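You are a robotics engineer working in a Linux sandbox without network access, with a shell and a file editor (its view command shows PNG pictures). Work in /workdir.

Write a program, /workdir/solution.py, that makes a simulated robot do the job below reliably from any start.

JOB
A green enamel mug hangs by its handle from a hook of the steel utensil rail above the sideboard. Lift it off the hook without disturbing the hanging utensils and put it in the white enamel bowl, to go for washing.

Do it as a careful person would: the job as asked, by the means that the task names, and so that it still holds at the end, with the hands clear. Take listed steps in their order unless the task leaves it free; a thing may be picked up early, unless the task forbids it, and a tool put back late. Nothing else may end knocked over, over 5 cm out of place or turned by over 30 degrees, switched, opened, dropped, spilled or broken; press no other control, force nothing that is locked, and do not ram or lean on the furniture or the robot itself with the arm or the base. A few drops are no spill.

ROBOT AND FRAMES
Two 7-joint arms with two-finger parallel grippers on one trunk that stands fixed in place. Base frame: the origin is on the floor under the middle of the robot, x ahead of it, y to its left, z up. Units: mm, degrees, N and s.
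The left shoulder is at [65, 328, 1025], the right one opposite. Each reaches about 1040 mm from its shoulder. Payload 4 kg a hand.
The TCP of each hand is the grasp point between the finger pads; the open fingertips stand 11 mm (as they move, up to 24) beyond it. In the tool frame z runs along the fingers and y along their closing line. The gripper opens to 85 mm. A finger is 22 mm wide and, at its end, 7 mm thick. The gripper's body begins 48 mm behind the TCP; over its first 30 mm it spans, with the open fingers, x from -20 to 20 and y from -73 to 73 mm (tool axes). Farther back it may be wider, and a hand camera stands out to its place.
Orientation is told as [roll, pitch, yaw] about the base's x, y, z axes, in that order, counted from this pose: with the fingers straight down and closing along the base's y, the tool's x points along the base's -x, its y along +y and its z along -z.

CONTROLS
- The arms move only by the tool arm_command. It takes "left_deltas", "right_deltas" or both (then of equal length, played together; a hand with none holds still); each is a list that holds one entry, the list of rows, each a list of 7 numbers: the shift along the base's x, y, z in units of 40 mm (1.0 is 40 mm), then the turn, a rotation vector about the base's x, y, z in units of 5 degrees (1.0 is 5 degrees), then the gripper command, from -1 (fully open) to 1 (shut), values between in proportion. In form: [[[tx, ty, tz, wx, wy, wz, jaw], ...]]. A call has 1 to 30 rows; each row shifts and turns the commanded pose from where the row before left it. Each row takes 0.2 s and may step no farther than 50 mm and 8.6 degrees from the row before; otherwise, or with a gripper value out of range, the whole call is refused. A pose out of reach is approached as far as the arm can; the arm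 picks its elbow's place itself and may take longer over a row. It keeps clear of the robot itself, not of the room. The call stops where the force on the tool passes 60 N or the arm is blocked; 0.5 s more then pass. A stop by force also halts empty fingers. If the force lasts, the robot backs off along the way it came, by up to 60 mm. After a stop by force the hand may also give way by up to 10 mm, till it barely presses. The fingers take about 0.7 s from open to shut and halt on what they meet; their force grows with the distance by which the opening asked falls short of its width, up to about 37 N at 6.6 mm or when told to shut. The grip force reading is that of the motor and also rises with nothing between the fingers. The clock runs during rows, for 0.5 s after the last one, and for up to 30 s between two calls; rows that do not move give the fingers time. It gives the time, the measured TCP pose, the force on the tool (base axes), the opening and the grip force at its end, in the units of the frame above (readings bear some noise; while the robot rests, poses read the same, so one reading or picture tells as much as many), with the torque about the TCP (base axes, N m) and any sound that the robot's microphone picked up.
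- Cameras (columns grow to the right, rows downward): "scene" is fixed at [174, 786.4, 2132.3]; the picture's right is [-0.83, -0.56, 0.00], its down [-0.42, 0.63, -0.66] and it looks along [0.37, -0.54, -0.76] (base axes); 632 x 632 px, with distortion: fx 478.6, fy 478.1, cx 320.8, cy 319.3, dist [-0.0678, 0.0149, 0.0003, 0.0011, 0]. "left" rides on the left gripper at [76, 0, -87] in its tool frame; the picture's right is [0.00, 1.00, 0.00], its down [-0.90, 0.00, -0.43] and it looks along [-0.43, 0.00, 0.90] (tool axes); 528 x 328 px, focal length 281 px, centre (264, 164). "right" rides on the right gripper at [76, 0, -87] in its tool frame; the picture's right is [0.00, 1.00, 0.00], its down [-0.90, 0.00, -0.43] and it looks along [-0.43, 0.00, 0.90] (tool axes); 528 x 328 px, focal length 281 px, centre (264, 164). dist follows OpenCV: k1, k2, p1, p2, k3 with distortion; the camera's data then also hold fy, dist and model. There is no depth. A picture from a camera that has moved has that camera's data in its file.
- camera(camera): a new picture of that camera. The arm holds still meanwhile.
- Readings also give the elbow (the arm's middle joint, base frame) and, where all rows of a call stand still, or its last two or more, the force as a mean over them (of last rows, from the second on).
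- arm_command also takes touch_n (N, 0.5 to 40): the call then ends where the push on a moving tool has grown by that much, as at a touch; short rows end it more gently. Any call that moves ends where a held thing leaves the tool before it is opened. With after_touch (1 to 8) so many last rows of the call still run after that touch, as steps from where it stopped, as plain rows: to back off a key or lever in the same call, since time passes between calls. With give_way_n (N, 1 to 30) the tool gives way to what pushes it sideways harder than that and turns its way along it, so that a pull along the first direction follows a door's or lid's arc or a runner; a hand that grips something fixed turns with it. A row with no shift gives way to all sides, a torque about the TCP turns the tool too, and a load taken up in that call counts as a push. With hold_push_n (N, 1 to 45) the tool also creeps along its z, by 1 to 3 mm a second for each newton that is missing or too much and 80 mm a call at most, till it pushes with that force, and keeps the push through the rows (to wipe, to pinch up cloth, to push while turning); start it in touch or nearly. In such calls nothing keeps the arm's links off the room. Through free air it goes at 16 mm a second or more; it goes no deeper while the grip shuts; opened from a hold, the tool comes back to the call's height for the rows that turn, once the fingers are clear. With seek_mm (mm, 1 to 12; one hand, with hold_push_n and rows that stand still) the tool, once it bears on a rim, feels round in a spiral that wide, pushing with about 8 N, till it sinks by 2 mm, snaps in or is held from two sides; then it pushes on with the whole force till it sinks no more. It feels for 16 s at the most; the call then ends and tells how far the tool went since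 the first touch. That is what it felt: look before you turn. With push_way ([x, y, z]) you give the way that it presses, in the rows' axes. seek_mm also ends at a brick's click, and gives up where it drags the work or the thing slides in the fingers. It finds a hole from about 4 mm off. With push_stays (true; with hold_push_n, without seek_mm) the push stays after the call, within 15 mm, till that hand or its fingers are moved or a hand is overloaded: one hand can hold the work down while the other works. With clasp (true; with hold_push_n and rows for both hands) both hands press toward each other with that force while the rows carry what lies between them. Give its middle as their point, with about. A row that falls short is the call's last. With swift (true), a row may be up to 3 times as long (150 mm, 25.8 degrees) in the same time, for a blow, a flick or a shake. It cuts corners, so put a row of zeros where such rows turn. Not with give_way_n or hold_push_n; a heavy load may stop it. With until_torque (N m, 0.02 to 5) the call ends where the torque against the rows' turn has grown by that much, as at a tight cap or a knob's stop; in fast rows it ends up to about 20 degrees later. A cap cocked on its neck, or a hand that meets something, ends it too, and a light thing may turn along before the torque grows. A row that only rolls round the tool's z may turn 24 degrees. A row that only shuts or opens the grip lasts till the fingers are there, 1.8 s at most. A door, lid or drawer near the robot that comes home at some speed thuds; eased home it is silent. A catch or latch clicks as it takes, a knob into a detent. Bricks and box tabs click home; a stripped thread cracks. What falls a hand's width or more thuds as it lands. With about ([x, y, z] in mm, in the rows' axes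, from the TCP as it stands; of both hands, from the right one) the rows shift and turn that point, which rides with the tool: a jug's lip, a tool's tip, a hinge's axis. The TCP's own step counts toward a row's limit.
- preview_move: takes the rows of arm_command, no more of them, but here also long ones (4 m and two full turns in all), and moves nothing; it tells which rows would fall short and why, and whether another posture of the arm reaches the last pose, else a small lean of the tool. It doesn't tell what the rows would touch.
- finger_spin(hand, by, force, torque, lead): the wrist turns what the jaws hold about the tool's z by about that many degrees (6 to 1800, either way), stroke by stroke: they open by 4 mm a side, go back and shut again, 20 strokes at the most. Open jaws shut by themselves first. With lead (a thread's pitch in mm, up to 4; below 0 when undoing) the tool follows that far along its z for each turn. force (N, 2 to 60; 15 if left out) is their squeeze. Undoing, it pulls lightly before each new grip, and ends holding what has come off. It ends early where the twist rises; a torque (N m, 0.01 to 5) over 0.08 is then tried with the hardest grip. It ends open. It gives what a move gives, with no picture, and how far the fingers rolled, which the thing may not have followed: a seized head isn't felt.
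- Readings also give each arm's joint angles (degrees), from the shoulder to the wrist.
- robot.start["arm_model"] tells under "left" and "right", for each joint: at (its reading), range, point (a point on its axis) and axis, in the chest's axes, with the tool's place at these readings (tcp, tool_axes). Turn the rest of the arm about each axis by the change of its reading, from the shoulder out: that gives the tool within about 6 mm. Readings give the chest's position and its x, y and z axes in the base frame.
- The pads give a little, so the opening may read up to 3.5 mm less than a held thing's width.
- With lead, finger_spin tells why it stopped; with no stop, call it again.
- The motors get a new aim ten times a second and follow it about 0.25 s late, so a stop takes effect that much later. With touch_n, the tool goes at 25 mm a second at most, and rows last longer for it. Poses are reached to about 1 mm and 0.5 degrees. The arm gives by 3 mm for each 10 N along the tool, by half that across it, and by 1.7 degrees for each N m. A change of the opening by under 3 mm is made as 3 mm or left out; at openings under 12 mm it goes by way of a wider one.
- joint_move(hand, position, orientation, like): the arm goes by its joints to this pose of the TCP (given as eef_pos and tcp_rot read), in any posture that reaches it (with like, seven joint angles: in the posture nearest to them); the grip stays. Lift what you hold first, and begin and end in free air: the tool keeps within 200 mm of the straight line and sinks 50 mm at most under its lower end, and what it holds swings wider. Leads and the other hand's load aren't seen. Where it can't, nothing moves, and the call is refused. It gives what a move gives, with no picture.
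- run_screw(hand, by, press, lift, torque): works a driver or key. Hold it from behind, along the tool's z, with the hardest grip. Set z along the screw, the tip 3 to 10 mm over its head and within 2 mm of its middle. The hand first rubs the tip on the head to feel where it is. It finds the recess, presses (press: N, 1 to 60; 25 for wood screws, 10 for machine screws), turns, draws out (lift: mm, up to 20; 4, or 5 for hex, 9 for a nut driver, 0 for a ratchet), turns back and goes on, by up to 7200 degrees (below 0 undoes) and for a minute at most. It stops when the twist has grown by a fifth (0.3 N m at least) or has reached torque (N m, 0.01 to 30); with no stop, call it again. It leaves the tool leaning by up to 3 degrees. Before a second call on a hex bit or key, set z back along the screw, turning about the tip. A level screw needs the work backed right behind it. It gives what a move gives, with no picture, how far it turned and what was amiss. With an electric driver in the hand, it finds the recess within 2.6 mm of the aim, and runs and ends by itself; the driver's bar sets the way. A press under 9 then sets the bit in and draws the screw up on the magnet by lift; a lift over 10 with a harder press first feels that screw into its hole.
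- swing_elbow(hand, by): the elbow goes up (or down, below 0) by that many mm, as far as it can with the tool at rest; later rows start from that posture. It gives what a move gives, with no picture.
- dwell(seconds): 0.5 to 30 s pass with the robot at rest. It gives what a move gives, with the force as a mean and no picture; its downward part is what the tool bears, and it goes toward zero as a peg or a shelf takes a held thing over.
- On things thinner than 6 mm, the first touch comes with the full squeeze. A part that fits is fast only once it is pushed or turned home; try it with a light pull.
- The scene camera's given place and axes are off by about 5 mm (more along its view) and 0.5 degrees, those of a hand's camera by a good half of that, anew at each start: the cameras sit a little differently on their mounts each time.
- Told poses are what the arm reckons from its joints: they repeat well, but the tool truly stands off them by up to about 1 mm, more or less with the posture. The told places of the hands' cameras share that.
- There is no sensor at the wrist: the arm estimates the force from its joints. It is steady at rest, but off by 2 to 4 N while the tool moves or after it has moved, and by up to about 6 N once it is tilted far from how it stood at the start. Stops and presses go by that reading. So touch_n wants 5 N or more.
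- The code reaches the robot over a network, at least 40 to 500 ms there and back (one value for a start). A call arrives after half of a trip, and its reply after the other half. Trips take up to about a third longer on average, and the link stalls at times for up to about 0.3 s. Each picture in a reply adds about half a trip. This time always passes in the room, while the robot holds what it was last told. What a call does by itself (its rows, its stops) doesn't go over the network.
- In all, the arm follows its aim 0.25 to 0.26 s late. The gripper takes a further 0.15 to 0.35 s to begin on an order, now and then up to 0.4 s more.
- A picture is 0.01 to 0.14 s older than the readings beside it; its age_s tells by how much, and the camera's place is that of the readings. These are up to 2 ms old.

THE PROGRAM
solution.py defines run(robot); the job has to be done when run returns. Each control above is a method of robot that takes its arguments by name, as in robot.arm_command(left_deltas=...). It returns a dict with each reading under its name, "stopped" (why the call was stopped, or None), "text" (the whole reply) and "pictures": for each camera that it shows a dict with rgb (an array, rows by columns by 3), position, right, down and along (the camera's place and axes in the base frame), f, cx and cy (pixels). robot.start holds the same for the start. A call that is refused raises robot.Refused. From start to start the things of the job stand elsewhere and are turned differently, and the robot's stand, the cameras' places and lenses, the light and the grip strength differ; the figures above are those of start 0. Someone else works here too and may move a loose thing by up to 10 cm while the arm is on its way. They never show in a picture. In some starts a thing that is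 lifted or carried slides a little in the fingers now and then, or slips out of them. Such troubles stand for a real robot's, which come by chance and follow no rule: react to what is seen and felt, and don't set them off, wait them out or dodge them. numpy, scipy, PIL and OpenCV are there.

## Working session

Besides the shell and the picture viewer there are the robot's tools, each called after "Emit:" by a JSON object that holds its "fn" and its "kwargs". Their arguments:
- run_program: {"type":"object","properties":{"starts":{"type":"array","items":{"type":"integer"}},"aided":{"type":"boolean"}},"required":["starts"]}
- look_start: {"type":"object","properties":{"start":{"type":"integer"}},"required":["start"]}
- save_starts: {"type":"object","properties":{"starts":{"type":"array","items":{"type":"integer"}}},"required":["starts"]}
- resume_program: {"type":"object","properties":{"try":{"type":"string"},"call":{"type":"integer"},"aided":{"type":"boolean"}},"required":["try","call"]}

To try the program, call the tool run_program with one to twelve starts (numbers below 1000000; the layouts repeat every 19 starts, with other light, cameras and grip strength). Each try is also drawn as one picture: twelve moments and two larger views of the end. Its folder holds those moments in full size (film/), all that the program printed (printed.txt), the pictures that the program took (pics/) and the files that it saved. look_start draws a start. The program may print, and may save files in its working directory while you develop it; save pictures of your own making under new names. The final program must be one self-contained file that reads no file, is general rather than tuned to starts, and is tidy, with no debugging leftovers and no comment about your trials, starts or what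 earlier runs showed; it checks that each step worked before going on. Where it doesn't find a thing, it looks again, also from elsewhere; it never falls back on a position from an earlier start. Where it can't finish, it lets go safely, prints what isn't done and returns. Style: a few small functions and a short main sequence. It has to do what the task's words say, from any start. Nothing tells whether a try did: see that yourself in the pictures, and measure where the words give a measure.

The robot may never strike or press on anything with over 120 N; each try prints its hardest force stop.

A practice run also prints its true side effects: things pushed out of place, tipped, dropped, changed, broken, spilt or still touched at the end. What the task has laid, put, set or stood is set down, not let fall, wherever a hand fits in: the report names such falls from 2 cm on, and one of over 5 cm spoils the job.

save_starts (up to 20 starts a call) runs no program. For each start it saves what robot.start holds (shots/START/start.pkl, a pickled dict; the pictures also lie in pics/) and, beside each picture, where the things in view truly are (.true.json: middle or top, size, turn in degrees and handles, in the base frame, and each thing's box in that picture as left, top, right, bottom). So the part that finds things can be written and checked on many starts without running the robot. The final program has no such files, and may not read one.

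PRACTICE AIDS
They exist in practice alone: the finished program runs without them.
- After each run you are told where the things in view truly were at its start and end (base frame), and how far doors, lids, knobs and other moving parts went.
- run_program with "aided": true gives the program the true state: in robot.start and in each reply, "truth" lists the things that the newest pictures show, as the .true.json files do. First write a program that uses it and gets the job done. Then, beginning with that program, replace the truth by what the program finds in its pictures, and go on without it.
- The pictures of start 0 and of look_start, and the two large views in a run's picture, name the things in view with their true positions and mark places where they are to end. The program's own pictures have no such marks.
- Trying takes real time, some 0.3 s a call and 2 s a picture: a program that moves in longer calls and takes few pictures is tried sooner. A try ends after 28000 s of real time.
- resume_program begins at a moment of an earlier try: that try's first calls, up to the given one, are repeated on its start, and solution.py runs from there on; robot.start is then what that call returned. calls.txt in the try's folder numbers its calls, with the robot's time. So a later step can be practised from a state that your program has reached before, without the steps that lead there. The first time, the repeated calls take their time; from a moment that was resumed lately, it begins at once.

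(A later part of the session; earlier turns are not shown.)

Emit:
{"fn": "run_program", "kwargs": {"starts": [113,114,115,116,117,118,119,120,121,122,123,124]}}

```text
start 113: the program ran to its end; ended at 53 s after 28 calls; force stops 0; side effects: none; picture: runs/014_start113/film.png
truly, at the start (base frame, mm): enamel mug middle [709.0, -516.0, 1558.0], turned 44.0 degrees; enamel bowl middle [441.0, -302.0, 886.0], turned -53.0 degrees; rechargeable cell middle [278.0, -487.0, 871.0], turned -55.0 degrees; sprung minus contact middle [370.0, -582.0, 893.0], slid to -0.0 (shut 0.0, open 4.0); lantern charger middle [580.0, -438.0, 870.0], turned -135.0 degrees; lantern middle [643.0, -148.0, 971.0], turned -135.0 degrees; lantern switch middle [596.0, -127.0, 900.0], turned to -9.0 degrees (shut -9.0, open 9.0); cell charger middle [403.0, -615.0, 878.0], turned -135.0 degrees; hibiscus drawer middle [787.0, -324.0, 1164.0], slid to 0.0 (shut 0.0, open 117.0); mace drawer middle [787.0, -324.0, 1064.0], slid to 0.0 (shut 0.0, open 117.0); match drawer middle [387.0, -462.0, 721.0], slid to 0.0 (shut 0.0, open 281.0); cardamom drawer middle [787.0, -324.0, 1264.0], slid to 0.0 (shut 0.0, open 117.0); cell charger plug middle [571.0, -712.0, 1000.0], turned -135.0 degrees; lantern charger cord middle [694.0, -529.0, 888.0]
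truly, at the end (base frame, mm): enamel mug middle [444.0, -289.0, 900.0], turned 92.0 degrees; enamel bowl middle [441.0, -302.0, 886.0], turned -53.0 degrees; rechargeable cell middle [278.0, -487.0, 871.0], turned -55.0 degrees; lantern charger middle [580.0, -438.0, 870.0], turned -135.0 degrees; cell charger middle [403.0, -615.0, 878.0], turned -135.0 degrees; match drawer middle [387.0, -462.0, 721.0], slid to 0.0 (shut 0.0, open 281.0); lantern switch middle [596.0, -127.0, 900.0], turned to -9.0 degrees (shut -9.0, open 9.0); lantern middle [643.0, -148.0, 971.0], turned -135.0 degrees; lantern charger cord middle [694.0, -529.0, 888.0]; cell charger plug middle [571.0, -712.0, 1000.0], turned -135.0 degrees; cell charger cord middle [533.0, -689.0, 888.0]; mace drawer middle [787.0, -324.0, 1064.0], slid to 0.0 (shut 0.0, open 117.0); hibiscus drawer middle [787.0, -324.0, 1164.0], slid to 0.0 (shut 0.0, open 117.0)
truly, parts that move: sprung minus contact slides from 0 (shut) to 4 (open) mm: -0 at the start, -0 to -0 on the way, -0 at the end; lantern switch turns from -9 (shut) to 9 (open) degrees: -9 at the start, -9 to -9 on the way, -9 at the end; hibiscus drawer slides from 0 (shut) to 117 (open) mm: 0 at the start, 0 to 0 on the way, 0 at the end; mace drawer slides from 0 (shut) to 117 (open) mm: 0 at the start, 0 to 0 on the way, 0 at the end; match drawer slides from 0 (shut) to 281 (open) mm: 0 at the start, 0 to 0 on the way, 0 at the end; cardamom drawer slides from 0 (shut) to 117 (open) mm: 0 at the start, 0 to 0 on the way, 0 at the end; selim pod drawer slides from 0 (shut) to 117 (open) mm: 0 at the start, 0 to 0 on the way, 0 at the end; coriander drawer slides from 0 (shut) to 117 (open) mm: 0 at the start, 0 to 0 on the way, 0 at the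 end
bowl left [ 381.7  501.9 1058.4] 0.42
bowl right [ 436.8 -297.4  924. ] 1.0
mug [ 728.4 -496.3 1523.4] 0.97
mug [ 731.6 -493.6 1527.1] 0.82 [-3.4  0.   5. ]
mug [ 733.4 -493.5 1528.6] 0.7 [-4.4  0.2  6.6]
rim [ 437.3 -313.4  925.5] 1.0
rim [ 442.1 -305.3  918.3] 0.75
held [ 0.9 -0.2 -4.3] 35.6 0.59
touch -3.8000000000000007 78.0 [-0.7  1.6 -0.4] stopped in row 9 (right hand): the force on the tool changed by as much as was asked; the commanded pose now lies on the row's line, as far along as the tool got
rim [ 442.  -304.4  917.1] 0.88
green 0.35
Done: the mug is in the bowl.

start 114: the program ran to its end; ended at 50 s after 25 calls; force stops 0; side effects: none; picture: runs/014_start114/film.png
truly, at the start (base frame, mm): enamel mug middle [716.0, 386.0, 1558.0], turned 89.0 degrees; enamel bowl middle [369.0, 395.0, 886.0], turned 90.0 degrees; dispenser bottle middle [662.0, -560.0, 1114.0], turned -115.0 degrees; lantern charger middle [570.0, 350.0, 870.0], turned -90.0 degrees; lantern middle [410.0, 600.0, 971.0], turned -90.0 degrees; lantern switch middle [361.0, 582.0, 900.0], turned to -9.0 degrees (shut -9.0, open 9.0); rechargeable cell middle [391.0, 102.0, 871.0], turned -10.0 degrees; hibiscus drawer middle [635.0, 578.0, 1164.0], slid to 0.0 (shut 0.0, open 117.0); mace drawer middle [635.0, 578.0, 1064.0], slid to 0.0 (shut 0.0, open 117.0); sprung minus contact middle [524.0, 100.0, 893.0], slid to -0.0 (shut 0.0, open 4.0); cardamom drawer middle [635.0, 578.0, 1264.0], slid to 0.0 (shut 0.0, open 117.0); cell charger middle [570.0, 100.0, 878.0], turned -90.0 degrees; lantern charger wall switch middle [757.0, 304.0, 999.0], turned to 9.0 degrees (shut -9.0, open 9.0); lantern charger cord middle [714.0, 367.0, 888.0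]; selim pod drawer middle [635.0, 578.0, 1364.0], slid to 0.0 (shut 0.0, open 117.0); match drawer middle [450.0, 197.0, 721.0], slid to 0.0 (shut 0.0, open 281.0)
truly, at the end (base frame, mm): enamel mug middle [361.0, 405.0, 900.0], turned 136.0 degrees; enamel bowl middle [368.0, 396.0, 886.0], turned 90.0 degrees; dispenser bottle middle [662.0, -560.0, 1114.0], turned -115.0 degrees; lantern charger middle [570.0, 350.0, 870.0], turned -90.0 degrees; rechargeable cell middle [391.0, 102.0, 871.0], turned -10.0 degrees; lantern switch middle [361.0, 582.0, 900.0], turned to -9.0 degrees (shut -9.0, open 9.0); sprung minus contact middle [524.0, 100.0, 893.0], slid to -0.0 (shut 0.0, open 4.0); lantern middle [410.0, 600.0, 971.0], turned -90.0 degrees; cell charger middle [570.0, 100.0, 878.0], turned -90.0 degrees; match drawer middle [450.0, 197.0, 721.0], slid to 0.0 (shut 0.0, open 281.0); mace drawer middle [635.0, 578.0, 1064.0], slid to 0.0 (shut 0.0, open 117.0); lantern charger cord middle [714.0, 367.0, 888.0]; lantern charger wall switch middle [757.0, 304.0, 999.0], turned to 9.0 degrees (shut -9.0, open 9.0); hibiscus drawer middle [635.0, 578.0, 1164.0], slid to 0.0 (shut 0.0, open 117.0); cell charger plug middle [758.0, 150.0, 1000.0], turned -90.0 degrees; cell charger cord middle [714.0, 139.0, 888.0]
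truly, parts that move: lantern switch turns from -9 (shut) to 9 (open) degrees: -9 at the start, -9 to -9 on the way, -9 at the end; hibiscus drawer slides from 0 (shut) to 117 (open) mm: 0 at the start, 0 to 0 on the way, 0 at the end; mace drawer slides from 0 (shut) to 117 (open) mm: 0 at the start, 0 to 0 on the way, 0 at the end; sprung minus contact slides from 0 (shut) to 4 (open) mm: -0 at the start, -0 to -0 on the way, -0 at the end; cardamom drawer slides from 0 (shut) to 117 (open) mm: 0 at the start, 0 to 0 on the way, 0 at the end; lantern charger wall switch turns from -9 (shut) to 9 (open) degrees: 9 at the start, 9 to 9 on the way, 9 at the end; selim pod drawer slides from 0 (shut) to 117 (open) mm: 0 at the start, 0 to 0 on the way, 0 at the end; match drawer slides from 0 (shut) to 281 (open) mm: 0 at the start, 0 to 0 on the way, 0 at the end
bowl left [368.2 391.5 914.4] 0.97
mug [ 715.5  415.4 1524.3] 0.82
mug [ 716.  417. 1527.] 0.75 [ 1.2  1.8 -6.7]
mug [ 715.2  416.8 1526.7] 0.73 [ 1.2  1.8 -6.7]
rim [369.1 397.2 913.8] 0.9
rim [369.4 394.8 916.8] 0.82
held [ 0.4 -0.1  0.8] 35.0 0.72
touch -2.0 78.5 [ 0.3 -1.  -2.4] stopped in row 8 (left hand): the force on the tool changed by as much as was asked; the commanded pose now lies on the row's line, as far along as the tool got
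rim [368.8 394.8 917.1] 0.87
green 0.23
Done: the mug is in the bowl.

start 115: the program ran to its end; ended at 53 s after 27 calls; force stops 0; side effects: none; picture: runs/014_start115/film.png
truly, at the start (base frame, mm): enamel mug middle [666.0, 386.0, 1558.0], turned 89.0 degrees; enamel bowl middle [320.0, 455.0, 886.0], turned -176.0 degrees; dispenser bottle middle [612.0, -560.0, 1114.0], turned -115.0 degrees; lantern charger middle [520.0, 350.0, 870.0], turned -90.0 degrees; hibiscus drawer middle [585.0, 578.0, 1164.0], slid to 0.0 (shut 0.0, open 117.0); mace drawer middle [585.0, 578.0, 1064.0], slid to 0.0 (shut 0.0, open 117.0); lantern middle [360.0, 600.0, 971.0], turned -90.0 degrees; lantern switch middle [311.0, 582.0, 900.0], turned to -9.0 degrees (shut -9.0, open 9.0); sprung minus contact middle [474.0, 100.0, 893.0], slid to -0.0 (shut 0.0, open 4.0); cardamom drawer middle [585.0, 578.0, 1264.0], slid to 0.0 (shut 0.0, open 117.0); rechargeable cell middle [341.0, 102.0, 871.0], turned -10.0 degrees; lantern charger wall switch middle [707.0, 304.0, 999.0], turned to 9.0 degrees (shut -9.0, open 9.0); lantern charger cord middle [664.0, 367.0, 888.0]; cell charger middle [520.0, 100.0, 878.0], turned -90.0 degrees; cell charger plug middle [708.0, 150.0, 1000.0], turned -90.0 degrees; selim pod drawer middle [585.0, 578.0, 1364.0], slid to 0.0 (shut 0.0, open 117.0)
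truly, at the end (base frame, mm): enamel mug middle [309.0, 461.0, 900.0], turned 142.0 degrees; enamel bowl middle [317.0, 457.0, 886.0], turned -177.0 degrees; lantern switch middle [311.0, 582.0, 900.0], turned to -9.0 degrees (shut -9.0, open 9.0); lantern middle [360.0, 600.0, 971.0], turned -90.0 degrees; lantern charger middle [520.0, 350.0, 870.0], turned -90.0 degrees; dispenser bottle middle [612.0, -560.0, 1114.0], turned -115.0 degrees; rechargeable cell middle [341.0, 102.0, 871.0], turned -10.0 degrees; mace drawer middle [585.0, 578.0, 1064.0], slid to 0.0 (shut 0.0, open 117.0); hibiscus drawer middle [585.0, 578.0, 1164.0], slid to 0.0 (shut 0.0, open 117.0); match drawer middle [400.0, 197.0, 721.0], slid to 0.0 (shut 0.0, open 281.0); lantern charger cord middle [664.0, 367.0, 888.0]; cell charger middle [520.0, 100.0, 878.0], turned -90.0 degrees; lantern charger wall switch middle [707.0, 304.0, 999.0], turned to 9.0 degrees (shut -9.0, open 9.0); cardamom drawer middle [585.0, 578.0, 1264.0], slid to 0.0 (shut 0.0, open 117.0); bulb drawer middle [400.0, 650.0, 721.0], slid to 0.0 (shut 0.0, open 281.0); garlic drawer middle [585.0, 713.0, 1064.0], slid to 0.0 (shut 0.0, open 117.0)
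truly, parts that move: hibiscus drawer slides from 0 (shut) to 117 (open) mm: 0 at the start, 0 to 0 on the way, 0 at the end; mace drawer slides from 0 (shut) to 117 (open) mm: 0 at the start, 0 to 0 on the way, 0 at the end; lantern switch turns from -9 (shut) to 9 (open) degrees: -9 at the start, -9 to -9 on the way, -9 at the end; sprung minus contact slides from 0 (shut) to 4 (open) mm: -0 at the start, -0 to -0 on the way, -0 at the end; cardamom drawer slides from 0 (shut) to 117 (open) mm: 0 at the start, 0 to 0 on the way, 0 at the end; lantern charger wall switch turns from -9 (shut) to 9 (open) degrees: 9 at the start, 9 to 9 on the way, 9 at the end; selim pod drawer slides from 0 (shut) to 117 (open) mm: 0 at the start, 0 to 0 on the way, 0 at the end; coriander drawer slides from 0 (shut) to 117 (open) mm: 0 at the start, 0 to 0 on the way, 0 at the end
bowl left [321.  456.  914.2] 1.0
mug [ 662.7  417.6 1525.2] 0.81
mug [ 664.6  419.  1527.2] 0.75 [-1.   2.3 -3.8]
mug [ 664.9  418.9 1526.7] 0.7 [-1.   2.3 -3.9]
rim [319.5 457.8 915.1] 0.91
rim [317.1 458.1 913.9] 0.98
held [-5.   1.   4.6] 42.2 0.7
touch 5.300000000000001 77.2 [-1.1  1.1  1.9] stopped in row 6 (left hand): the force on the tool changed by as much as was asked; the commanded pose now lies on the row's line, as far along as the tool got
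rim [316.5 458.1 916.6] 0.93
green 0.23
Done: the mug is in the bowl.

start 116: the program ran to its end; ended at 45 s after 25 calls; force stops 0; side effects: none; picture: runs/014_start116/film.png
truly, at the start (base frame, mm): enamel mug middle [666.0, 337.0, 1558.0], turned 89.0 degrees; enamel bowl middle [318.0, 238.0, 886.0], turned -77.0 degrees; hibiscus drawer middle [585.0, 528.0, 1164.0], slid to 0.0 (shut 0.0, open 117.0); lantern middle [360.0, 550.0, 971.0], turned -90.0 degrees; mace drawer middle [585.0, 528.0, 1064.0], slid to 0.0 (shut 0.0, open 117.0); lantern charger middle [520.0, 300.0, 870.0], turned -90.0 degrees; lantern switch middle [311.0, 532.0, 900.0], turned to -9.0 degrees (shut -9.0, open 9.0); cardamom drawer middle [585.0, 528.0, 1264.0], slid to 0.0 (shut 0.0, open 117.0); dispenser bottle middle [612.0, -610.0, 1114.0], turned -115.0 degrees; lantern charger wall switch middle [707.0, 254.0, 999.0], turned to 9.0 degrees (shut -9.0, open 9.0); selim pod drawer middle [585.0, 528.0, 1364.0], slid to 0.0 (shut 0.0, open 117.0); lantern charger cord middle [664.0, 317.0, 888.0]; sprung minus contact middle [474.0, 50.0, 893.0], slid to -0.0 (shut 0.0, open 4.0); rechargeable cell middle [341.0, 52.0, 871.0], turned -10.0 degrees; lemon grass drawer middle [585.0, 663.0, 1164.0], slid to 0.0 (shut 0.0, open 117.0); garlic drawer middle [585.0, 663.0, 1064.0], slid to 0.0 (shut 0.0, open 117.0)
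truly, at the end (base frame, mm): enamel mug middle [308.0, 247.0, 900.0], turned 136.0 degrees; enamel bowl middle [318.0, 238.0, 886.0], turned -77.0 degrees; rechargeable cell middle [341.0, 52.0, 871.0], turned -10.0 degrees; cell charger middle [520.0, 50.0, 878.0], turned -90.0 degrees; lantern charger middle [520.0, 300.0, 870.0], turned -90.0 degrees; match drawer middle [400.0, 147.0, 721.0], slid to 0.0 (shut 0.0, open 281.0); dispenser bottle middle [612.0, -610.0, 1114.0], turned -115.0 degrees; cell charger cord middle [664.0, 89.0, 888.0]; cell charger plug middle [708.0, 100.0, 1000.0], turned -90.0 degrees; lantern switch middle [311.0, 532.0, 900.0], turned to -9.0 degrees (shut -9.0, open 9.0); lantern charger wall switch middle [707.0, 254.0, 999.0], turned to 9.0 degrees (shut -9.0, open 9.0); lantern middle [360.0, 550.0, 971.0], turned -90.0 degrees; cell charger wall switch middle [707.0, 34.0, 999.0], turned to 9.0 degrees (shut -9.0, open 9.0); lantern charger cord middle [664.0, 317.0, 888.0]; lantern charger plug middle [708.0, 320.0, 1000.0], turned -90.0 degrees
truly, parts that move: hibiscus drawer slides from 0 (shut) to 117 (open) mm: 0 at the start, 0 to 0 on the way, 0 at the end; mace drawer slides from 0 (shut) to 117 (open) mm: 0 at the start, 0 to 0 on the way, 0 at the end; lantern switch turns from -9 (shut) to 9 (open) degrees: -9 at the start, -9 to -9 on the way, -9 at the end; cardamom drawer slides from 0 (shut) to 117 (open) mm: 0 at the start, 0 to 0 on the way, 0 at the end; lantern charger wall switch turns from -9 (shut) to 9 (open) degrees: 9 at the start, 9 to 9 on the way, 9 at the end; selim pod drawer slides from 0 (shut) to 117 (open) mm: 0 at the start, 0 to 0 on the way, 0 at the end; sprung minus contact slides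 from 0 (shut) to 4 (open) mm: -0 at the start, -0 to -0 on the way, -0 at the end; lemon grass drawer slides from 0 (shut) to 117 (open) mm: 0 at the start, 0 to 0 on the way, 0 at the end
bowl left [319.4 233.2 908.1] 1.0
mug [ 666.7  366.4 1523. ] 0.91
mug [ 667.4  367.9 1524.8] 0.87 [ 1.6 -1.5 -3.9]
mug [ 664.7  368.8 1525.5] 0.83 [ 2.3 -1.9 -6.1]
rim [316.7 239.3 912.6] 0.89
rim [315.2 238.2 912.3] 0.75
held [0.1 0.9 1.6] 34.9 0.64
touch 1.4000000000000004 78.5 [-0.8  0.1 -0.3] stopped in row 8 (left hand): the force on the tool changed by as much as was asked; the commanded pose now lies on the row's line, as far along as the tool got
rim [317.3 237.6 914.1] 0.79
green 0.31
Done: the mug is in the bowl.

start 117: the program ran to its end; ended at 54 s after 27 calls; force stops 0; side effects: none; picture: runs/014_start117/film.png
truly, at the start (base frame, mm): enamel mug middle [666.0, 287.0, 1558.0], turned 89.0 degrees; enamel bowl middle [322.0, 218.0, 886.0], turned -72.0 degrees; lantern middle [360.0, 500.0, 971.0], turned -90.0 degrees; hibiscus drawer middle [585.0, 478.0, 1164.0], slid to 0.0 (shut 0.0, open 117.0); mace drawer middle [585.0, 478.0, 1064.0], slid to 0.0 (shut 0.0, open 117.0); lantern switch middle [311.0, 482.0, 900.0], turned to -9.0 degrees (shut -9.0, open 9.0); cardamom drawer middle [585.0, 478.0, 1264.0], slid to 0.0 (shut 0.0, open 117.0); lantern charger middle [520.0, 250.0, 870.0], turned -90.0 degrees; sprung minus contact middle [474.0, 0.0, 893.0], slid to -0.0 (shut 0.0, open 4.0); cell charger wall switch middle [707.0, -16.0, 999.0], turned to 9.0 degrees (shut -9.0, open 9.0); selim pod drawer middle [585.0, 478.0, 1364.0], slid to 0.0 (shut 0.0, open 117.0); cell charger middle [520.0, 0.0, 878.0], turned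 -90.0 degrees; lemon grass drawer middle [585.0, 613.0, 1164.0], slid to 0.0 (shut 0.0, open 117.0); garlic drawer middle [585.0, 613.0, 1064.0], slid to 0.0 (shut 0.0, open 117.0); lantern charger plug middle [708.0, 270.0, 1000.0], turned -90.0 degrees; cell charger plug middle [708.0, 50.0, 1000.0], turned -90.0 degrees
truly, at the end (base frame, mm): enamel mug middle [314.0, 226.0, 900.0], turned 137.0 degrees; enamel bowl middle [322.0, 218.0, 886.0], turned -72.0 degrees; rechargeable cell middle [341.0, 2.0, 871.0], turned -10.0 degrees; sprung minus contact middle [474.0, 0.0, 893.0], slid to -0.0 (shut 0.0, open 4.0); lantern charger middle [520.0, 250.0, 870.0], turned -90.0 degrees; cell charger middle [520.0, 0.0, 878.0], turned -90.0 degrees; cell charger wall switch middle [707.0, -16.0, 999.0], turned to 9.0 degrees (shut -9.0, open 9.0); match drawer middle [400.0, 97.0, 721.0], slid to 0.0 (shut 0.0, open 281.0); cell charger plug middle [708.0, 50.0, 1000.0], turned -90.0 degrees; lantern switch middle [311.0, 482.0, 900.0], turned to -9.0 degrees (shut -9.0, open 9.0); lantern middle [360.0, 500.0, 971.0], turned -90.0 degrees; turner middle [660.0, -110.0, 1446.0], turned 180.0 degrees; cell charger cord middle [664.0, 39.0, 888.0]; lantern charger wall switch middle [707.0, 204.0, 999.0], turned to 9.0 degrees (shut -9.0, open 9.0); lantern charger cord middle [664.0, 267.0, 888.0]; lantern charger plug middle [708.0, 270.0, 1000.0], turned -90.0 degrees
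truly, parts that move: hibiscus drawer slides from 0 (shut) to 117 (open) mm: 0 at the start, 0 to 0 on the way, 0 at the end; mace drawer slides from 0 (shut) to 117 (open) mm: 0 at the start, 0 to 0 on the way, 0 at the end; lantern switch turns from -9 (shut) to 9 (open) degrees: -9 at the start, -9 to -9 on the way, -9 at the end; cardamom drawer slides from 0 (shut) to 117 (open) mm: 0 at the start, 0 to 0 on the way, 0 at the end; sprung minus contact slides from 0 (shut) to 4 (open) mm: -0 at the start, -0 to -0 on the way, -0 at the end; cell charger wall switch turns from -9 (shut) to 9 (open) degrees: 9 at the start, 9 to 9 on the way, 9 at the end; selim pod drawer slides from 0 (shut) to 117 (open) mm: 0 at the start, 0 to 0 on the way, 0 at the end; lemon grass drawer slides from 0 (shut) to 117 (open) mm: 0 at the start, 0 to 0 on the way, 0 at the end
bowl left [323.1 212.9 912.9] 1.0
mug [ 665.   314.3 1525. ] 0.94
mug [ 665.9  315.9 1526.4] 0.81 [1.9 0.8 0.3]
mug [ 666.2  316.3 1526.3] 0.76 [1.9 0.8 0.3]
rim [323.5 219.  916.5] 0.91
rim [323.5 217.6 917.7] 0.76
held [ 0.4 -0.6  1.4] 36.8 0.72
touch -2.0 78.3 [-0.1  0.4 -3.4] stopped in row 8 (left hand): the force on the tool changed by as much as was asked; the commanded pose now lies on the row's line, as far along as the tool got
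rim [322.5 217.  917.1] 0.84
green 0.26
Done: the mug is in the bowl.

start 118: the program ran to its end; ended at 63 s after 27 calls; force stops 0; side effects: none; picture: runs/014_start118/film.png
truly, at the start (base frame, mm): enamel mug middle [716.0, 337.0, 1558.0], turned 89.0 degrees; enamel bowl middle [388.0, 327.0, 886.0], turned 166.0 degrees; lantern middle [410.0, 550.0, 971.0], turned -90.0 degrees; lantern switch middle [361.0, 532.0, 900.0], turned to -9.0 degrees (shut -9.0, open 9.0); hibiscus drawer middle [635.0, 528.0, 1164.0], slid to 0.0 (shut 0.0, open 117.0); mace drawer middle [635.0, 528.0, 1064.0], slid to 0.0 (shut 0.0, open 117.0); lantern charger middle [570.0, 300.0, 870.0], turned -90.0 degrees; cardamom drawer middle [635.0, 528.0, 1264.0], slid to 0.0 (shut 0.0, open 117.0); sprung minus contact middle [524.0, 50.0, 893.0], slid to -0.0 (shut 0.0, open 4.0); rechargeable cell middle [391.0, 52.0, 871.0], turned -10.0 degrees; cell charger middle [570.0, 50.0, 878.0], turned -90.0 degrees; lantern charger plug middle [758.0, 320.0, 1000.0], turned -90.0 degrees; selim pod drawer middle [635.0, 528.0, 1364.0], slid to 0.0 (shut 0.0, open 117.0); lantern charger wall switch middle [757.0, 254.0, 999.0], turned to 9.0 degrees (shut -9.0, open 9.0); lantern charger cord middle [714.0, 317.0, 888.0]; lemon grass drawer middle [635.0, 663.0, 1164.0], slid to 0.0 (shut 0.0, open 117.0)
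truly, at the end (base frame, mm): enamel mug middle [377.0, 337.0, 900.0], turned 137.0 degrees; enamel bowl middle [386.0, 329.0, 886.0], turned 167.0 degrees; rechargeable cell middle [391.0, 52.0, 871.0], turned -10.0 degrees; lantern charger middle [570.0, 300.0, 870.0], turned -90.0 degrees; sprung minus contact middle [524.0, 50.0, 893.0], slid to -0.0 (shut 0.0, open 4.0); lantern switch middle [361.0, 532.0, 900.0], turned to -9.0 degrees (shut -9.0, open 9.0); lantern middle [410.0, 550.0, 971.0], turned -90.0 degrees; cell charger middle [570.0, 50.0, 878.0], turned -90.0 degrees; match drawer middle [450.0, 147.0, 721.0], slid to 0.0 (shut 0.0, open 281.0); lantern charger cord middle [714.0, 317.0, 888.0]; lantern charger plug middle [758.0, 320.0, 1000.0], turned -90.0 degrees; lantern charger wall switch middle [757.0, 254.0, 999.0], turned to 9.0 degrees (shut -9.0, open 9.0); mace drawer middle [635.0, 528.0, 1064.0], slid to 0.0 (shut 0.0, open 117.0); hibiscus drawer middle [635.0, 528.0, 1164.0], slid to 0.0 (shut 0.0, open 117.0); cell charger plug middle [758.0, 100.0, 1000.0], turned -90.0 degrees; cell charger cord middle [714.0, 89.0, 888.0]
truly, parts that move: lantern switch turns from -9 (shut) to 9 (open) degrees: -9 at the start, -9 to -9 on the way, -9 at the end; hibiscus drawer slides from 0 (shut) to 117 (open) mm: 0 at the start, 0 to 0 on the way, 0 at the end; mace drawer slides from 0 (shut) to 117 (open) mm: 0 at the start, 0 to 0 on the way, 0 at the end; cardamom drawer slides from 0 (shut) to 117 (open) mm: 0 at the start, 0 to 0 on the way, 0 at the end; sprung minus contact slides from 0 (shut) to 4 (open) mm: -0 at the start, -0 to -0 on the way, -0 at the end; selim pod drawer slides from 0 (shut) to 117 (open) mm: 0 at the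 start, 0 to 0 on the way, 0 at the end; lantern charger wall switch turns from -9 (shut) to 9 (open) degrees: 9 at the start, 9 to 9 on the way, 9 at the end; lemon grass drawer slides from 0 (shut) to 117 (open) mm: 0 at the start, 0 to 0 on the way, 0 at the end
bowl left [387.  327.  913.2] 1.0
mug [ 714.9  366.2 1522.8] 0.91
mug [ 716.6  367.3 1524.2] 0.81 [ 0.3  1.1 -0.9]
mug [ 717.1  368.2 1524.6] 0.76 [ 0.2  1.3 -0.8]
rim [386.4 328.5 915.9] 0.96
rim [385.8 329.4 914.1] 0.77
held [0.1 0.  0. ] 35.0 0.67
touch 0.8000000000000007 78.4 [ 0.3 -2.8  0.1] stopped in row 8 (left hand): the force on the tool changed by as much as was asked; the commanded pose now lies on the row's line, as far along as the tool got
rim [386.7 329.4 915.9] 0.83
green 0.28
Done: the mug is in the bowl.

start 119: the program ran to its end; ended at 46 s after 25 calls; force stops 0; side effects: none; picture: runs/014_start119/film.png
truly, at the start (base frame, mm): enamel mug middle [666.0, 337.0, 1558.0], turned 89.0 degrees; enamel bowl middle [331.0, 222.0, 886.0], turned -77.0 degrees; hibiscus drawer middle [585.0, 528.0, 1164.0], slid to 0.0 (shut 0.0, open 117.0); lantern middle [360.0, 550.0, 971.0], turned -90.0 degrees; mace drawer middle [585.0, 528.0, 1064.0], slid to 0.0 (shut 0.0, open 117.0); lantern charger middle [520.0, 300.0, 870.0], turned -90.0 degrees; lantern switch middle [311.0, 532.0, 900.0], turned to -9.0 degrees (shut -9.0, open 9.0); cardamom drawer middle [585.0, 528.0, 1264.0], slid to 0.0 (shut 0.0, open 117.0); dispenser bottle middle [612.0, -610.0, 1114.0], turned -115.0 degrees; selim pod drawer middle [585.0, 528.0, 1364.0], slid to 0.0 (shut 0.0, open 117.0); lantern charger cord middle [664.0, 317.0, 888.0]; sprung minus contact middle [474.0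, 50.0, 893.0], slid to -0.0 (shut 0.0, open 4.0); rechargeable cell middle [341.0, 52.0, 871.0], turned -10.0 degrees; lemon grass drawer middle [585.0, 663.0, 1164.0], slid to 0.0 (shut 0.0, open 117.0); garlic drawer middle [585.0, 663.0, 1064.0], slid to 0.0 (shut 0.0, open 117.0); star anise drawer middle [585.0, 663.0, 1264.0], slid to 0.0 (shut 0.0, open 117.0)
truly, at the end (base frame, mm): enamel mug middle [321.0, 228.0, 900.0], turned 141.0 degrees; enamel bowl middle [331.0, 222.0, 886.0], turned -77.0 degrees; cell charger middle [520.0, 50.0, 878.0], turned -90.0 degrees; lantern charger middle [520.0, 300.0, 870.0], turned -90.0 degrees; match drawer middle [400.0, 147.0, 721.0], slid to 0.0 (shut 0.0, open 281.0); dispenser bottle middle [612.0, -610.0, 1114.0], turned -115.0 degrees; cell charger cord middle [664.0, 89.0, 888.0]; cell charger plug middle [708.0, 100.0, 1000.0], turned -90.0 degrees; cell charger wall switch middle [707.0, 34.0, 999.0], turned to 9.0 degrees (shut -9.0, open 9.0); lantern charger wall switch middle [707.0, 254.0, 999.0], turned to 9.0 degrees (shut -9.0, open 9.0); lantern charger cord middle [664.0, 317.0, 888.0]; lantern charger plug middle [708.0, 320.0, 1000.0], turned -90.0 degrees; lantern switch middle [311.0, 532.0, 900.0], turned to -9.0 degrees (shut -9.0, open 9.0); lantern middle [360.0, 550.0, 971.0], turned -90.0 degrees
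truly, parts that move: hibiscus drawer slides from 0 (shut) to 117 (open) mm: 0 at the start, 0 to 0 on the way, 0 at the end; mace drawer slides from 0 (shut) to 117 (open) mm: 0 at the start, 0 to 0 on the way, 0 at the end; lantern switch turns from -9 (shut) to 9 (open) degrees: -9 at the start, -9 to -9 on the way, -9 at the end; cardamom drawer slides from 0 (shut) to 117 (open) mm: 0 at the start, 0 to 0 on the way, 0 at the end; selim pod drawer slides from 0 (shut) to 117 (open) mm: 0 at the start, 0 to 0 on the way, 0 at the end; sprung minus contact slides from 0 (shut) to 4 (open) mm: -0 at the start, -0 to -0 on the way, -0 at the end; lemon grass drawer slides from 0 (shut) to 117 (open) mm: 0 at the start, 0 to 0 on the way, 0 at the end; garlic drawer slides from 0 (shut) to 117 (open) mm: 0 at the start, 0 to 0 on the way, 0 at the end
bowl left [331.  220.3 906.4] 1.0
mug [ 665.5  368.8 1522.7] 0.88
mug [ 665.4  369.7 1524.1] 0.75 [ 0.2  0.3 -6.1]
mug [ 665.1  368.9 1526.2] 0.67 [-0.5  2.5 -6.6]
rim [331.1 224.5 914.2] 0.93
rim [329.6 223.3 914.8] 0.78
held [-1.1  0.9  2.3] 36.8 0.73
touch 0.9000000000000004 77.2 [-1.9 -1.4  2.1] stopped in row 7 (left hand): the force on the tool changed by as much as was asked; the commanded pose now lies on the row's line, as far along as the tool got
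rim [331.4 223.  916.3] 0.86
green 0.2
Done: the mug is in the bowl.

start 120: the program ran to its end; ended at 52 s after 27 calls; force stops 0; side effects: none; picture: runs/014_start120/film.png
truly, at the start (base frame, mm): enamel mug middle [666.0, 386.0, 1558.0], turned 89.0 degrees; enamel bowl middle [334.0, 270.0, 886.0], turned -93.0 degrees; dispenser bottle middle [612.0, -560.0, 1114.0], turned -115.0 degrees; lantern charger middle [520.0, 350.0, 870.0], turned -90.0 degrees; hibiscus drawer middle [585.0, 578.0, 1164.0], slid to 0.0 (shut 0.0, open 117.0); mace drawer middle [585.0, 578.0, 1064.0], slid to 0.0 (shut 0.0, open 117.0); lantern middle [360.0, 600.0, 971.0], turned -90.0 degrees; lantern switch middle [311.0, 582.0, 900.0], turned to -9.0 degrees (shut -9.0, open 9.0); sprung minus contact middle [474.0, 100.0, 893.0], slid to -0.0 (shut 0.0, open 4.0); cardamom drawer middle [585.0, 578.0, 1264.0], slid to 0.0 (shut 0.0, open 117.0); rechargeable cell middle [341.0, 102.0, 871.0], turned -10.0 degrees; lantern charger plug middle [708.0, 370.0, 1000.0], turned -90.0 degrees; lantern charger wall switch middle [707.0, 304.0, 999.0], turned to 9.0 degrees (shut -9.0, open 9.0); lantern charger cord middle [664.0, 367.0, 888.0]; cell charger middle [520.0, 100.0, 878.0], turned -90.0 degrees; cell charger plug middle [708.0, 150.0, 1000.0], turned -90.0 degrees
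truly, at the end (base frame, mm): enamel mug middle [320.0, 280.0, 900.0], turned 140.0 degrees; enamel bowl middle [330.0, 273.0, 886.0], turned -93.0 degrees; rechargeable cell middle [341.0, 102.0, 871.0], turned -10.0 degrees; cell charger middle [520.0, 100.0, 878.0], turned -90.0 degrees; dispenser bottle middle [612.0, -560.0, 1114.0], turned -115.0 degrees; lantern charger middle [520.0, 350.0, 870.0], turned -90.0 degrees; match drawer middle [400.0, 197.0, 721.0], slid to 0.0 (shut 0.0, open 281.0); cell charger cord middle [664.0, 139.0, 888.0]; cell charger plug middle [708.0, 150.0, 1000.0], turned -90.0 degrees; cell charger wall switch middle [707.0, 84.0, 999.0], turned to 9.0 degrees (shut -9.0, open 9.0); lantern charger wall switch middle [707.0, 304.0, 999.0], turned to 9.0 degrees (shut -9.0, open 9.0); lantern charger cord middle [664.0, 367.0, 888.0]; lantern charger plug middle [708.0, 370.0, 1000.0], turned -90.0 degrees; lantern switch middle [311.0, 582.0, 900.0], turned to -9.0 degrees (shut -9.0, open 9.0); lantern middle [360.0, 600.0, 971.0], turned -90.0 degrees
truly, parts that move: hibiscus drawer slides from 0 (shut) to 117 (open) mm: 0 at the start, 0 to 0 on the way, 0 at the end; mace drawer slides from 0 (shut) to 117 (open) mm: 0 at the start, 0 to 0 on the way, 0 at the end; lantern switch turns from -9 (shut) to 9 (open) degrees: -9 at the start, -9 to -9 on the way, -9 at the end; sprung minus contact slides from 0 (shut) to 4 (open) mm: -0 at the start, -0 to -0 on the way, -0 at the end; cardamom drawer slides from 0 (shut) to 117 (open) mm: 0 at the start, 0 to 0 on the way, 0 at the end; lantern charger wall switch turns from -9 (shut) to 9 (open) degrees: 9 at the start, 9 to 9 on the way, 9 at the end; selim pod drawer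 slides from 0 (shut) to 117 (open) mm: 0 at the start, 0 to 0 on the way, 0 at the end; coriander drawer slides from 0 (shut) to 117 (open) mm: 0 at the start, 0 to 0 on the way, 0 at the end
bowl left [332.2 267.3 914.9] 1.0
mug [ 666.   418.7 1524.6] 0.84
mug [ 665.9  419.8 1526.1] 0.8 [2.1 0.2 1.4]
mug [ 665.1  417.7 1527.6] 0.73 [1.4 2.5 0.7]
rim [335.2 271.5 917.9] 0.94
rim [329.1 274.  912.2] 0.7
held [-1.7  1.3  3.7] 38.4 0.78
touch 3.6999999999999993 77.5 [ 0.6 -1.3  0.7] stopped in row 7 (left hand): the force on the tool changed by as much as was asked; the commanded pose now lies on the row's line, as far along as the tool got
rim [330.6 272.5 920. ] 0.92
green 0.32
Done: the mug is in the bowl.

start 121: the program ran to its end; ended at 43 s after 26 calls; force stops 0; side effects: none; picture: runs/014_start121/film.png
truly, at the start (base frame, mm): enamel mug middle [716.0, -313.0, 1558.0], turned 89.0 degrees; enamel bowl middle [376.0, -309.0, 886.0], turned 21.0 degrees; basil drawer middle [635.0, 283.0, 1164.0], slid to 0.0 (shut 0.0, open 117.0); vanilla drawer middle [635.0, 283.0, 1064.0], slid to 0.0 (shut 0.0, open 117.0); sesame drawer middle [635.0, 418.0, 1164.0], slid to 0.0 (shut 0.0, open 117.0); tamarind drawer middle [635.0, 418.0, 1064.0], slid to 0.0 (shut 0.0, open 117.0); dried shrimp drawer middle [635.0, 283.0, 1264.0], slid to 0.0 (shut 0.0, open 117.0); locust bean drawer middle [635.0, 418.0, 1264.0], slid to 0.0 (shut 0.0, open 117.0); lantern middle [410.0, -100.0, 971.0], turned -90.0 degrees; lantern switch middle [361.0, -118.0, 900.0], turned to -9.0 degrees (shut -9.0, open 9.0); mint drawer middle [635.0, 148.0, 1164.0], slid to 0.0 (shut 0.0, open 117.0); allspice drawer middle [635.0, 148.0, 1064.0],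 slid to 0.0 (shut 0.0, open 117.0); lantern charger middle [570.0, -350.0, 870.0], turned -90.0 degrees; hibiscus drawer middle [635.0, -122.0, 1164.0], slid to 0.0 (shut 0.0, open 117.0); mustard seed drawer middle [635.0, 553.0, 1164.0], slid to 0.0 (shut 0.0, open 117.0); mace drawer middle [635.0, -122.0, 1064.0], slid to 0.0 (shut 0.0, open 117.0)
truly, at the end (base frame, mm): enamel mug middle [365.0, -300.0, 900.0], turned 141.0 degrees; enamel bowl middle [374.0, -308.0, 886.0], turned 21.0 degrees; lantern charger middle [570.0, -350.0, 870.0], turned -90.0 degrees; basil drawer middle [635.0, 283.0, 1164.0], slid to 0.0 (shut 0.0, open 117.0); rechargeable cell middle [391.0, -598.0, 871.0], turned -10.0 degrees; vanilla drawer middle [635.0, 283.0, 1064.0], slid to 0.0 (shut 0.0, open 117.0); sesame drawer middle [635.0, 418.0, 1164.0], slid to 0.0 (shut 0.0, open 117.0); tamarind drawer middle [635.0, 418.0, 1064.0], slid to 0.0 (shut 0.0, open 117.0); sprung minus contact middle [524.0, -600.0, 893.0], slid to -0.0 (shut 0.0, open 4.0); dried shrimp drawer middle [635.0, 283.0, 1264.0], slid to 0.0 (shut 0.0, open 117.0); locust bean drawer middle [635.0, 418.0, 1264.0], slid to 0.0 (shut 0.0, open 117.0); lantern switch middle [361.0, -118.0, 900.0], turned to -9.0 degrees (shut -9.0, open 9.0); lantern middle [410.0, -100.0, 971.0], turned -90.0 degrees; mint drawer middle [635.0, 148.0, 1164.0], slid to 0.0 (shut 0.0, open 117.0); allspice drawer middle [635.0, 148.0, 1064.0], slid to 0.0 (shut 0.0, open 117.0); cell charger middle [570.0, -600.0, 878.0], turned -90.0 degrees
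truly, parts that move: basil drawer slides from 0 (shut) to 117 (open) mm: 0 at the start, 0 to 0 on the way, 0 at the end; vanilla drawer slides from 0 (shut) to 117 (open) mm: 0 at the start, 0 to 0 on the way, 0 at the end; sesame drawer slides from 0 (shut) to 117 (open) mm: 0 at the start, 0 to 0 on the way, 0 at the end; tamarind drawer slides from 0 (shut) to 117 (open) mm: 0 at the start, 0 to 0 on the way, 0 at the end; dried shrimp drawer slides from 0 (shut) to 117 (open) mm: 0 at the start, 0 to 0 on the way, 0 at the end; locust bean drawer slides from 0 (shut) to 117 (open) mm: 0 at the start, 0 to 0 on the way, 0 at the end; lantern switch turns from -9 (shut) to 9 (open) degrees: -9 at the start, -9 to -9 on the way, -9 at the end; mint drawer slides from 0 (shut) to 117 (open) mm: 0 at the start, 0 to 0 on the way, 0 at the end
bowl left [517.  622.6 978.3] 0.39
bowl right [ 378.1 -307.8  914.5] 1.0
mug [ 714.2 -280.6 1525.1] 0.98
mug [ 715.1 -280.3 1526. ] 0.88 [ 0.5 -1.5  0.6]
mug [ 716.1 -280.9 1526.2] 0.79 [-0.3 -0.1 -0.8]
rim [ 375.1 -309.3  919.6] 0.91
rim [ 375.7 -309.   917.5] 0.66
held [-1.3 -0.1 -1.5] 35.1 0.65
touch -2.6000000000000014 77.2 [-0.8  0.8  3.2] stopped in row 8 (right hand): the force on the tool changed by as much as was asked; the commanded pose now lies on the row's line, as far along as the tool got
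rim [ 373.9 -307.2  917.8] 0.84
green 0.28
Done: the mug is in the bowl.

start 122: the program ran to its end; ended at 42 s after 26 calls; force stops 0; side effects: none; picture: runs/014_start122/film.png
truly, at the start (base frame, mm): enamel mug middle [666.0, -263.0, 1558.0], turned 89.0 degrees; enamel bowl middle [345.0, -274.0, 886.0], turned -4.0 degrees; basil drawer middle [585.0, 333.0, 1164.0], slid to 0.0 (shut 0.0, open 117.0); vanilla drawer middle [585.0, 333.0, 1064.0], slid to 0.0 (shut 0.0, open 117.0); dried shrimp drawer middle [585.0, 333.0, 1264.0], slid to 0.0 (shut 0.0, open 117.0); sesame drawer middle [585.0, 468.0, 1164.0], slid to 0.0 (shut 0.0, open 117.0); mint drawer middle [585.0, 198.0, 1164.0], slid to 0.0 (shut 0.0, open 117.0); tamarind drawer middle [585.0, 468.0, 1064.0], slid to 0.0 (shut 0.0, open 117.0); allspice drawer middle [585.0, 198.0, 1064.0], slid to 0.0 (shut 0.0, open 117.0); locust bean drawer middle [585.0, 468.0, 1264.0], slid to 0.0 (shut 0.0, open 117.0); stock cube drawer middle [585.0, 198.0, 1264.0], slid to 0.0 (shut 0.0, open 117.0); lantern charger middle [520.0, -300.0, 870.0], turned -90.0 degrees; chilli drawer middle [585.0, 333.0, 1364.0], slid to 0.0 (shut 0.0, open 117.0); sprung minus contact middle [474.0, -550.0, 893.0], slid to -0.0 (shut 0.0, open 4.0); rechargeable cell middle [341.0, -548.0, 871.0], turned -10.0 degrees; hibiscus drawer middle [585.0, -72.0, 1164.0], slid to 0.0 (shut 0.0, open 117.0)
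truly, at the end (base frame, mm): enamel mug middle [340.0, -269.0, 900.0], turned 137.0 degrees; enamel bowl middle [345.0, -274.0, 886.0], turned -4.0 degrees; basil drawer middle [585.0, 333.0, 1164.0], slid to 0.0 (shut 0.0, open 117.0); vanilla drawer middle [585.0, 333.0, 1064.0], slid to 0.0 (shut 0.0, open 117.0); dried shrimp drawer middle [585.0, 333.0, 1264.0], slid to 0.0 (shut 0.0, open 117.0); sesame drawer middle [585.0, 468.0, 1164.0], slid to 0.0 (shut 0.0, open 117.0); mint drawer middle [585.0, 198.0, 1164.0], slid to 0.0 (shut 0.0, open 117.0); lantern charger middle [520.0, -300.0, 870.0], turned -90.0 degrees; rechargeable cell middle [341.0, -548.0, 871.0], turned -10.0 degrees; tamarind drawer middle [585.0, 468.0, 1064.0], slid to 0.0 (shut 0.0, open 117.0); allspice drawer middle [585.0, 198.0, 1064.0], slid to 0.0 (shut 0.0, open 117.0); sprung minus contact middle [474.0, -550.0, 893.0], slid to -0.0 (shut 0.0, open 4.0); locust bean drawer middle [585.0, 468.0, 1264.0], slid to 0.0 (shut 0.0, open 117.0); stock cube drawer middle [585.0, 198.0, 1264.0], slid to 0.0 (shut 0.0, open 117.0); cell charger middle [520.0, -550.0, 878.0], turned -90.0 degrees; chilli drawer middle [585.0, 333.0, 1364.0], slid to 0.0 (shut 0.0, open 117.0)
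truly, parts that move: basil drawer slides from 0 (shut) to 117 (open) mm: 0 at the start, 0 to 0 on the way, 0 at the end; vanilla drawer slides from 0 (shut) to 117 (open) mm: 0 at the start, 0 to 0 on the way, 0 at the end; dried shrimp drawer slides from 0 (shut) to 117 (open) mm: 0 at the start, 0 to 0 on the way, 0 at the end; sesame drawer slides from 0 (shut) to 117 (open) mm: 0 at the start, 0 to 0 on the way, 0 at the end; mint drawer slides from 0 (shut) to 117 (open) mm: 0 at the start, 0 to 0 on the way, 0 at the end; tamarind drawer slides from 0 (shut) to 117 (open) mm: 0 at the start, 0 to 0 on the way, 0 at the end; allspice drawer slides from 0 (shut) to 117 (open) mm: 0 at the start, 0 to 0 on the way, 0 at the end; locust bean drawer slides from 0 (shut) to 117 (open) mm: 0 at the start, 0 to 0 on the way, 0 at the end
bowl left [652.  780.9 851. ] 0.5
bowl right [ 347.6 -274.2  913.5] 1.0
mug [ 665.6 -232.7 1523. ] 0.99
mug [ 668.3 -229.2 1526.3] 0.94 [ 0.  -0.5 -0.3]
mug [ 667.9 -228.3 1526.2] 0.91 [ 0.  -0.5 -0.3]
rim [ 345.5 -275.7  916.8] 0.94
rim [ 345.8 -274.5  915. ] 0.64
held [ 0.9 -0.6  1.4] 38.8 0.65
touch -0.5999999999999996 78.3 [ 1.  -1.3  0.2] stopped in row 8 (right hand): the force on the tool changed by as much as was asked; the commanded pose now lies on the row's line, as far along as the tool got
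rim [ 343.7 -273.6  914.4] 0.87
green 0.23
Done: the mug is in the bowl.

start 123: the program ran to its end; ended at 56 s after 38 calls; force stops 0; side effects: none; picture: runs/014_start123/film.png
truly, at the start (base frame, mm): enamel mug middle [666.0, -363.0, 1558.0], turned 89.0 degrees; enamel bowl middle [336.0, -308.0, 886.0], turned 172.0 degrees; sesame drawer middle [585.0, 368.0, 1164.0], slid to 0.0 (shut 0.0, open 117.0); tamarind drawer middle [585.0, 368.0, 1064.0], slid to 0.0 (shut 0.0, open 117.0); basil drawer middle [585.0, 232.0, 1164.0], slid to 0.0 (shut 0.0, open 117.0); vanilla drawer middle [585.0, 232.0, 1064.0], slid to 0.0 (shut 0.0, open 117.0); locust bean drawer middle [585.0, 368.0, 1264.0], slid to 0.0 (shut 0.0, open 117.0); lantern middle [360.0, -150.0, 971.0], turned -90.0 degrees; hibiscus drawer middle [585.0, -173.0, 1164.0], slid to 0.0 (shut 0.0, open 117.0); dried shrimp drawer middle [585.0, 232.0, 1264.0], slid to 0.0 (shut 0.0, open 117.0); mustard seed drawer middle [585.0, 503.0, 1164.0], slid to 0.0 (shut 0.0, open 117.0); mace drawer middle [585.0, -173.0, 1064.0], slid to 0.0 (shut 0.0, open 117.0); moringa drawer middle [585.0, 503.0, 1064.0], slid to 0.0 (shut 0.0, open 117.0); lantern switch middle [311.0, -168.0, 900.0], turned to -9.0 degrees (shut -9.0, open 9.0); cardamom drawer middle [585.0, -173.0, 1264.0], slid to 0.0 (shut 0.0, open 117.0); melon seed drawer middle [585.0, 503.0, 1264.0], slid to 0.0 (shut 0.0, open 117.0)
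truly, at the end (base frame, mm): enamel mug middle [325.0, -310.0, 901.0], turned 143.0 degrees; enamel bowl middle [337.0, -310.0, 886.0], turned 172.0 degrees; sesame drawer middle [585.0, 368.0, 1164.0], slid to 0.0 (shut 0.0, open 117.0); tamarind drawer middle [585.0, 368.0, 1064.0], slid to 0.0 (shut 0.0, open 117.0); basil drawer middle [585.0, 232.0, 1164.0], slid to 0.0 (shut 0.0, open 117.0); vanilla drawer middle [585.0, 232.0, 1064.0], slid to 0.0 (shut 0.0, open 117.0); locust bean drawer middle [585.0, 368.0, 1264.0], slid to 0.0 (shut 0.0, open 117.0); lantern charger middle [520.0, -400.0, 870.0], turned -90.0 degrees; dried shrimp drawer middle [585.0, 232.0, 1264.0], slid to 0.0 (shut 0.0, open 117.0); mustard seed drawer middle [585.0, 503.0, 1164.0], slid to 0.0 (shut 0.0, open 117.0); lantern middle [360.0, -150.0, 971.0], turned -90.0 degrees; lantern switch middle [311.0, -168.0, 900.0], turned to -9.0 degrees (shut -9.0, open 9.0); moringa drawer middle [585.0, 503.0, 1064.0], slid to 0.0 (shut 0.0, open 117.0); melon seed drawer middle [585.0, 503.0, 1264.0], slid to 0.0 (shut 0.0, open 117.0); rechargeable cell middle [341.0, -648.0, 871.0], turned -10.0 degrees; paprika drawer middle [585.0, 368.0, 1364.0], slid to 0.0 (shut 0.0, open 117.0)
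truly, parts that move: sesame drawer slides from 0 (shut) to 117 (open) mm: 0 at the start, 0 to 0 on the way, 0 at the end; tamarind drawer slides from 0 (shut) to 117 (open) mm: 0 at the start, 0 to 0 on the way, 0 at the end; basil drawer slides from 0 (shut) to 117 (open) mm: 0 at the start, 0 to 0 on the way, 0 at the end; vanilla drawer slides from 0 (shut) to 117 (open) mm: 0 at the start, 0 to 0 on the way, 0 at the end; locust bean drawer slides from 0 (shut) to 117 (open) mm: 0 at the start, 0 to 0 on the way, 0 at the end; hibiscus drawer slides from 0 (shut) to 117 (open) mm: 0 at the start, 0 to 0 on the way, 0 at the end; dried shrimp drawer slides from 0 (shut) to 117 (open) mm: 0 at the start, 0 to 0 on the way, 0 at the end; mustard seed drawer slides from 0 (shut) to 117 (open) mm: 0 at the start, 0 to 0 on the way, 0 at the end
bowl left [428.9 811.5 702.4] 0.4
bowl right [ 337.4 -307.8  915.9] 1.0
mug [ 663.6 -332.  1525.8] 0.94
mug [ 664.5 -331.3 1525.9] 0.83 [-0.2 -2.   0.6]
mug [ 663.9 -331.2 1525.1] 0.76 [-1.  -2.2 -0.8]
rim [ 333.8 -308.4  916.2] 0.94
rim [ 253.6 -177.2  928.5] 0.45
held [ 1.5  1.9 -3.5] 34.5 0.7
rim [ 334.9 -330.3  934.2] 0.99
rim [ 260.8 -191.3  942.3] 0.49
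held [-0.   0.   0.3] 34.4 0.69
rim [ 335.6 -310.8  918.9] 0.87
rim [ 254.8 -176.   929.1] 0.47
held [-4.1 -1.3  7.6] 40.3 0.71
rim [ 336.5 -317.1  922.8] 0.97
rim [ 256.3 -182.9  932.1] 0.46
held [-0.6  0.6  0.5] 40.4 0.71
touch -74.7 77.1 [0.3 3.8 2.6] stopped in row 3 (right hand): the force on the tool changed by as much as was asked; the commanded pose now lies on the row's line, as far along as the tool got
rim [ 336.7 -311.7  917.1] 0.82
green 0.26
Done: the mug is in the bowl.

start 124: the program ran to its end; ended at 46 s after 25 calls; force stops 0; side effects: none; picture: runs/014_start124/film.png
truly, at the start (base frame, mm): enamel mug middle [666.0, 337.0, 1558.0], turned 89.0 degrees; enamel bowl middle [316.0, 304.0, 886.0], turned 170.0 degrees; hibiscus drawer middle [585.0, 528.0, 1164.0], slid to 0.0 (shut 0.0, open 117.0); lantern middle [360.0, 550.0, 971.0], turned -90.0 degrees; mace drawer middle [585.0, 528.0, 1064.0], slid to 0.0 (shut 0.0, open 117.0); lantern charger middle [520.0, 300.0, 870.0], turned -90.0 degrees; lantern switch middle [311.0, 532.0, 900.0], turned to -9.0 degrees (shut -9.0, open 9.0); cardamom drawer middle [585.0, 528.0, 1264.0], slid to 0.0 (shut 0.0, open 117.0); dispenser bottle middle [612.0, -610.0, 1114.0], turned -115.0 degrees; lantern charger plug middle [708.0, 320.0, 1000.0], turned -90.0 degrees; lantern charger wall switch middle [707.0, 254.0, 999.0], turned to 9.0 degrees (shut -9.0, open 9.0); selim pod drawer middle [585.0, 528.0, 1364.0], slid to 0.0 (shut 0.0, open 117.0); lantern charger cord middle [664.0, 317.0, 888.0]; sprung minus contact middle [474.0, 50.0, 893.0], slid to -0.0 (shut 0.0, open 4.0); rechargeable cell middle [341.0, 52.0, 871.0], turned -10.0 degrees; lemon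 grass drawer middle [585.0, 663.0, 1164.0], slid to 0.0 (shut 0.0, open 117.0)
truly, at the end (base frame, mm): enamel mug middle [299.0, 314.0, 900.0], turned 140.0 degrees; enamel bowl middle [311.0, 308.0, 886.0], turned 172.0 degrees; rechargeable cell middle [341.0, 52.0, 871.0], turned -10.0 degrees; sprung minus contact middle [474.0, 50.0, 893.0], slid to -0.0 (shut 0.0, open 4.0); lantern charger middle [520.0, 300.0, 870.0], turned -90.0 degrees; cell charger middle [520.0, 50.0, 878.0], turned -90.0 degrees; lantern switch middle [311.0, 532.0, 900.0], turned to -9.0 degrees (shut -9.0, open 9.0); match drawer middle [400.0, 147.0, 721.0], slid to 0.0 (shut 0.0, open 281.0); dispenser bottle middle [612.0, -610.0, 1114.0], turned -115.0 degrees; lantern middle [360.0, 550.0, 971.0], turned -90.0 degrees; lantern charger cord middle [664.0, 317.0, 888.0]; lantern charger wall switch middle [707.0, 254.0, 999.0], turned to 9.0 degrees (shut -9.0, open 9.0); lantern charger plug middle [708.0, 320.0, 1000.0], turned -90.0 degrees; cell charger cord middle [664.0, 89.0, 888.0]; mace drawer middle [585.0, 528.0, 1064.0], slid to 0.0 (shut 0.0, open 117.0); cell charger plug middle [708.0, 100.0, 1000.0], turned -90.0 degrees
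truly, parts that move: hibiscus drawer slides from 0 (shut) to 117 (open) mm: 0 at the start, 0 to 0 on the way, 0 at the end; mace drawer slides from 0 (shut) to 117 (open) mm: 0 at the start, 0 to 0 on the way, 0 at the end; lantern switch turns from -9 (shut) to 9 (open) degrees: -9 at the start, -9 to -9 on the way, -9 at the end; cardamom drawer slides from 0 (shut) to 117 (open) mm: 0 at the start, 0 to 0 on the way, 0 at the end; lantern charger wall switch turns from -9 (shut) to 9 (open) degrees: 9 at the start, 9 to 9 on the way, 9 at the end; selim pod drawer slides from 0 (shut) to 117 (open) mm: 0 at the start, 0 to 0 on the way, 0 at the end; sprung minus contact slides from 0 (shut) to 4 (open) mm: -0 at the start, -0 to -0 on the way, -0 at the end; lemon grass drawer slides from 0 (shut) to 117 (open) mm: 0 at the start, 0 to 0 on the way, 0 at the end
bowl left [310.8 302.4 913.5] 1.0
mug [ 665.9  368.5 1521.6] 0.86
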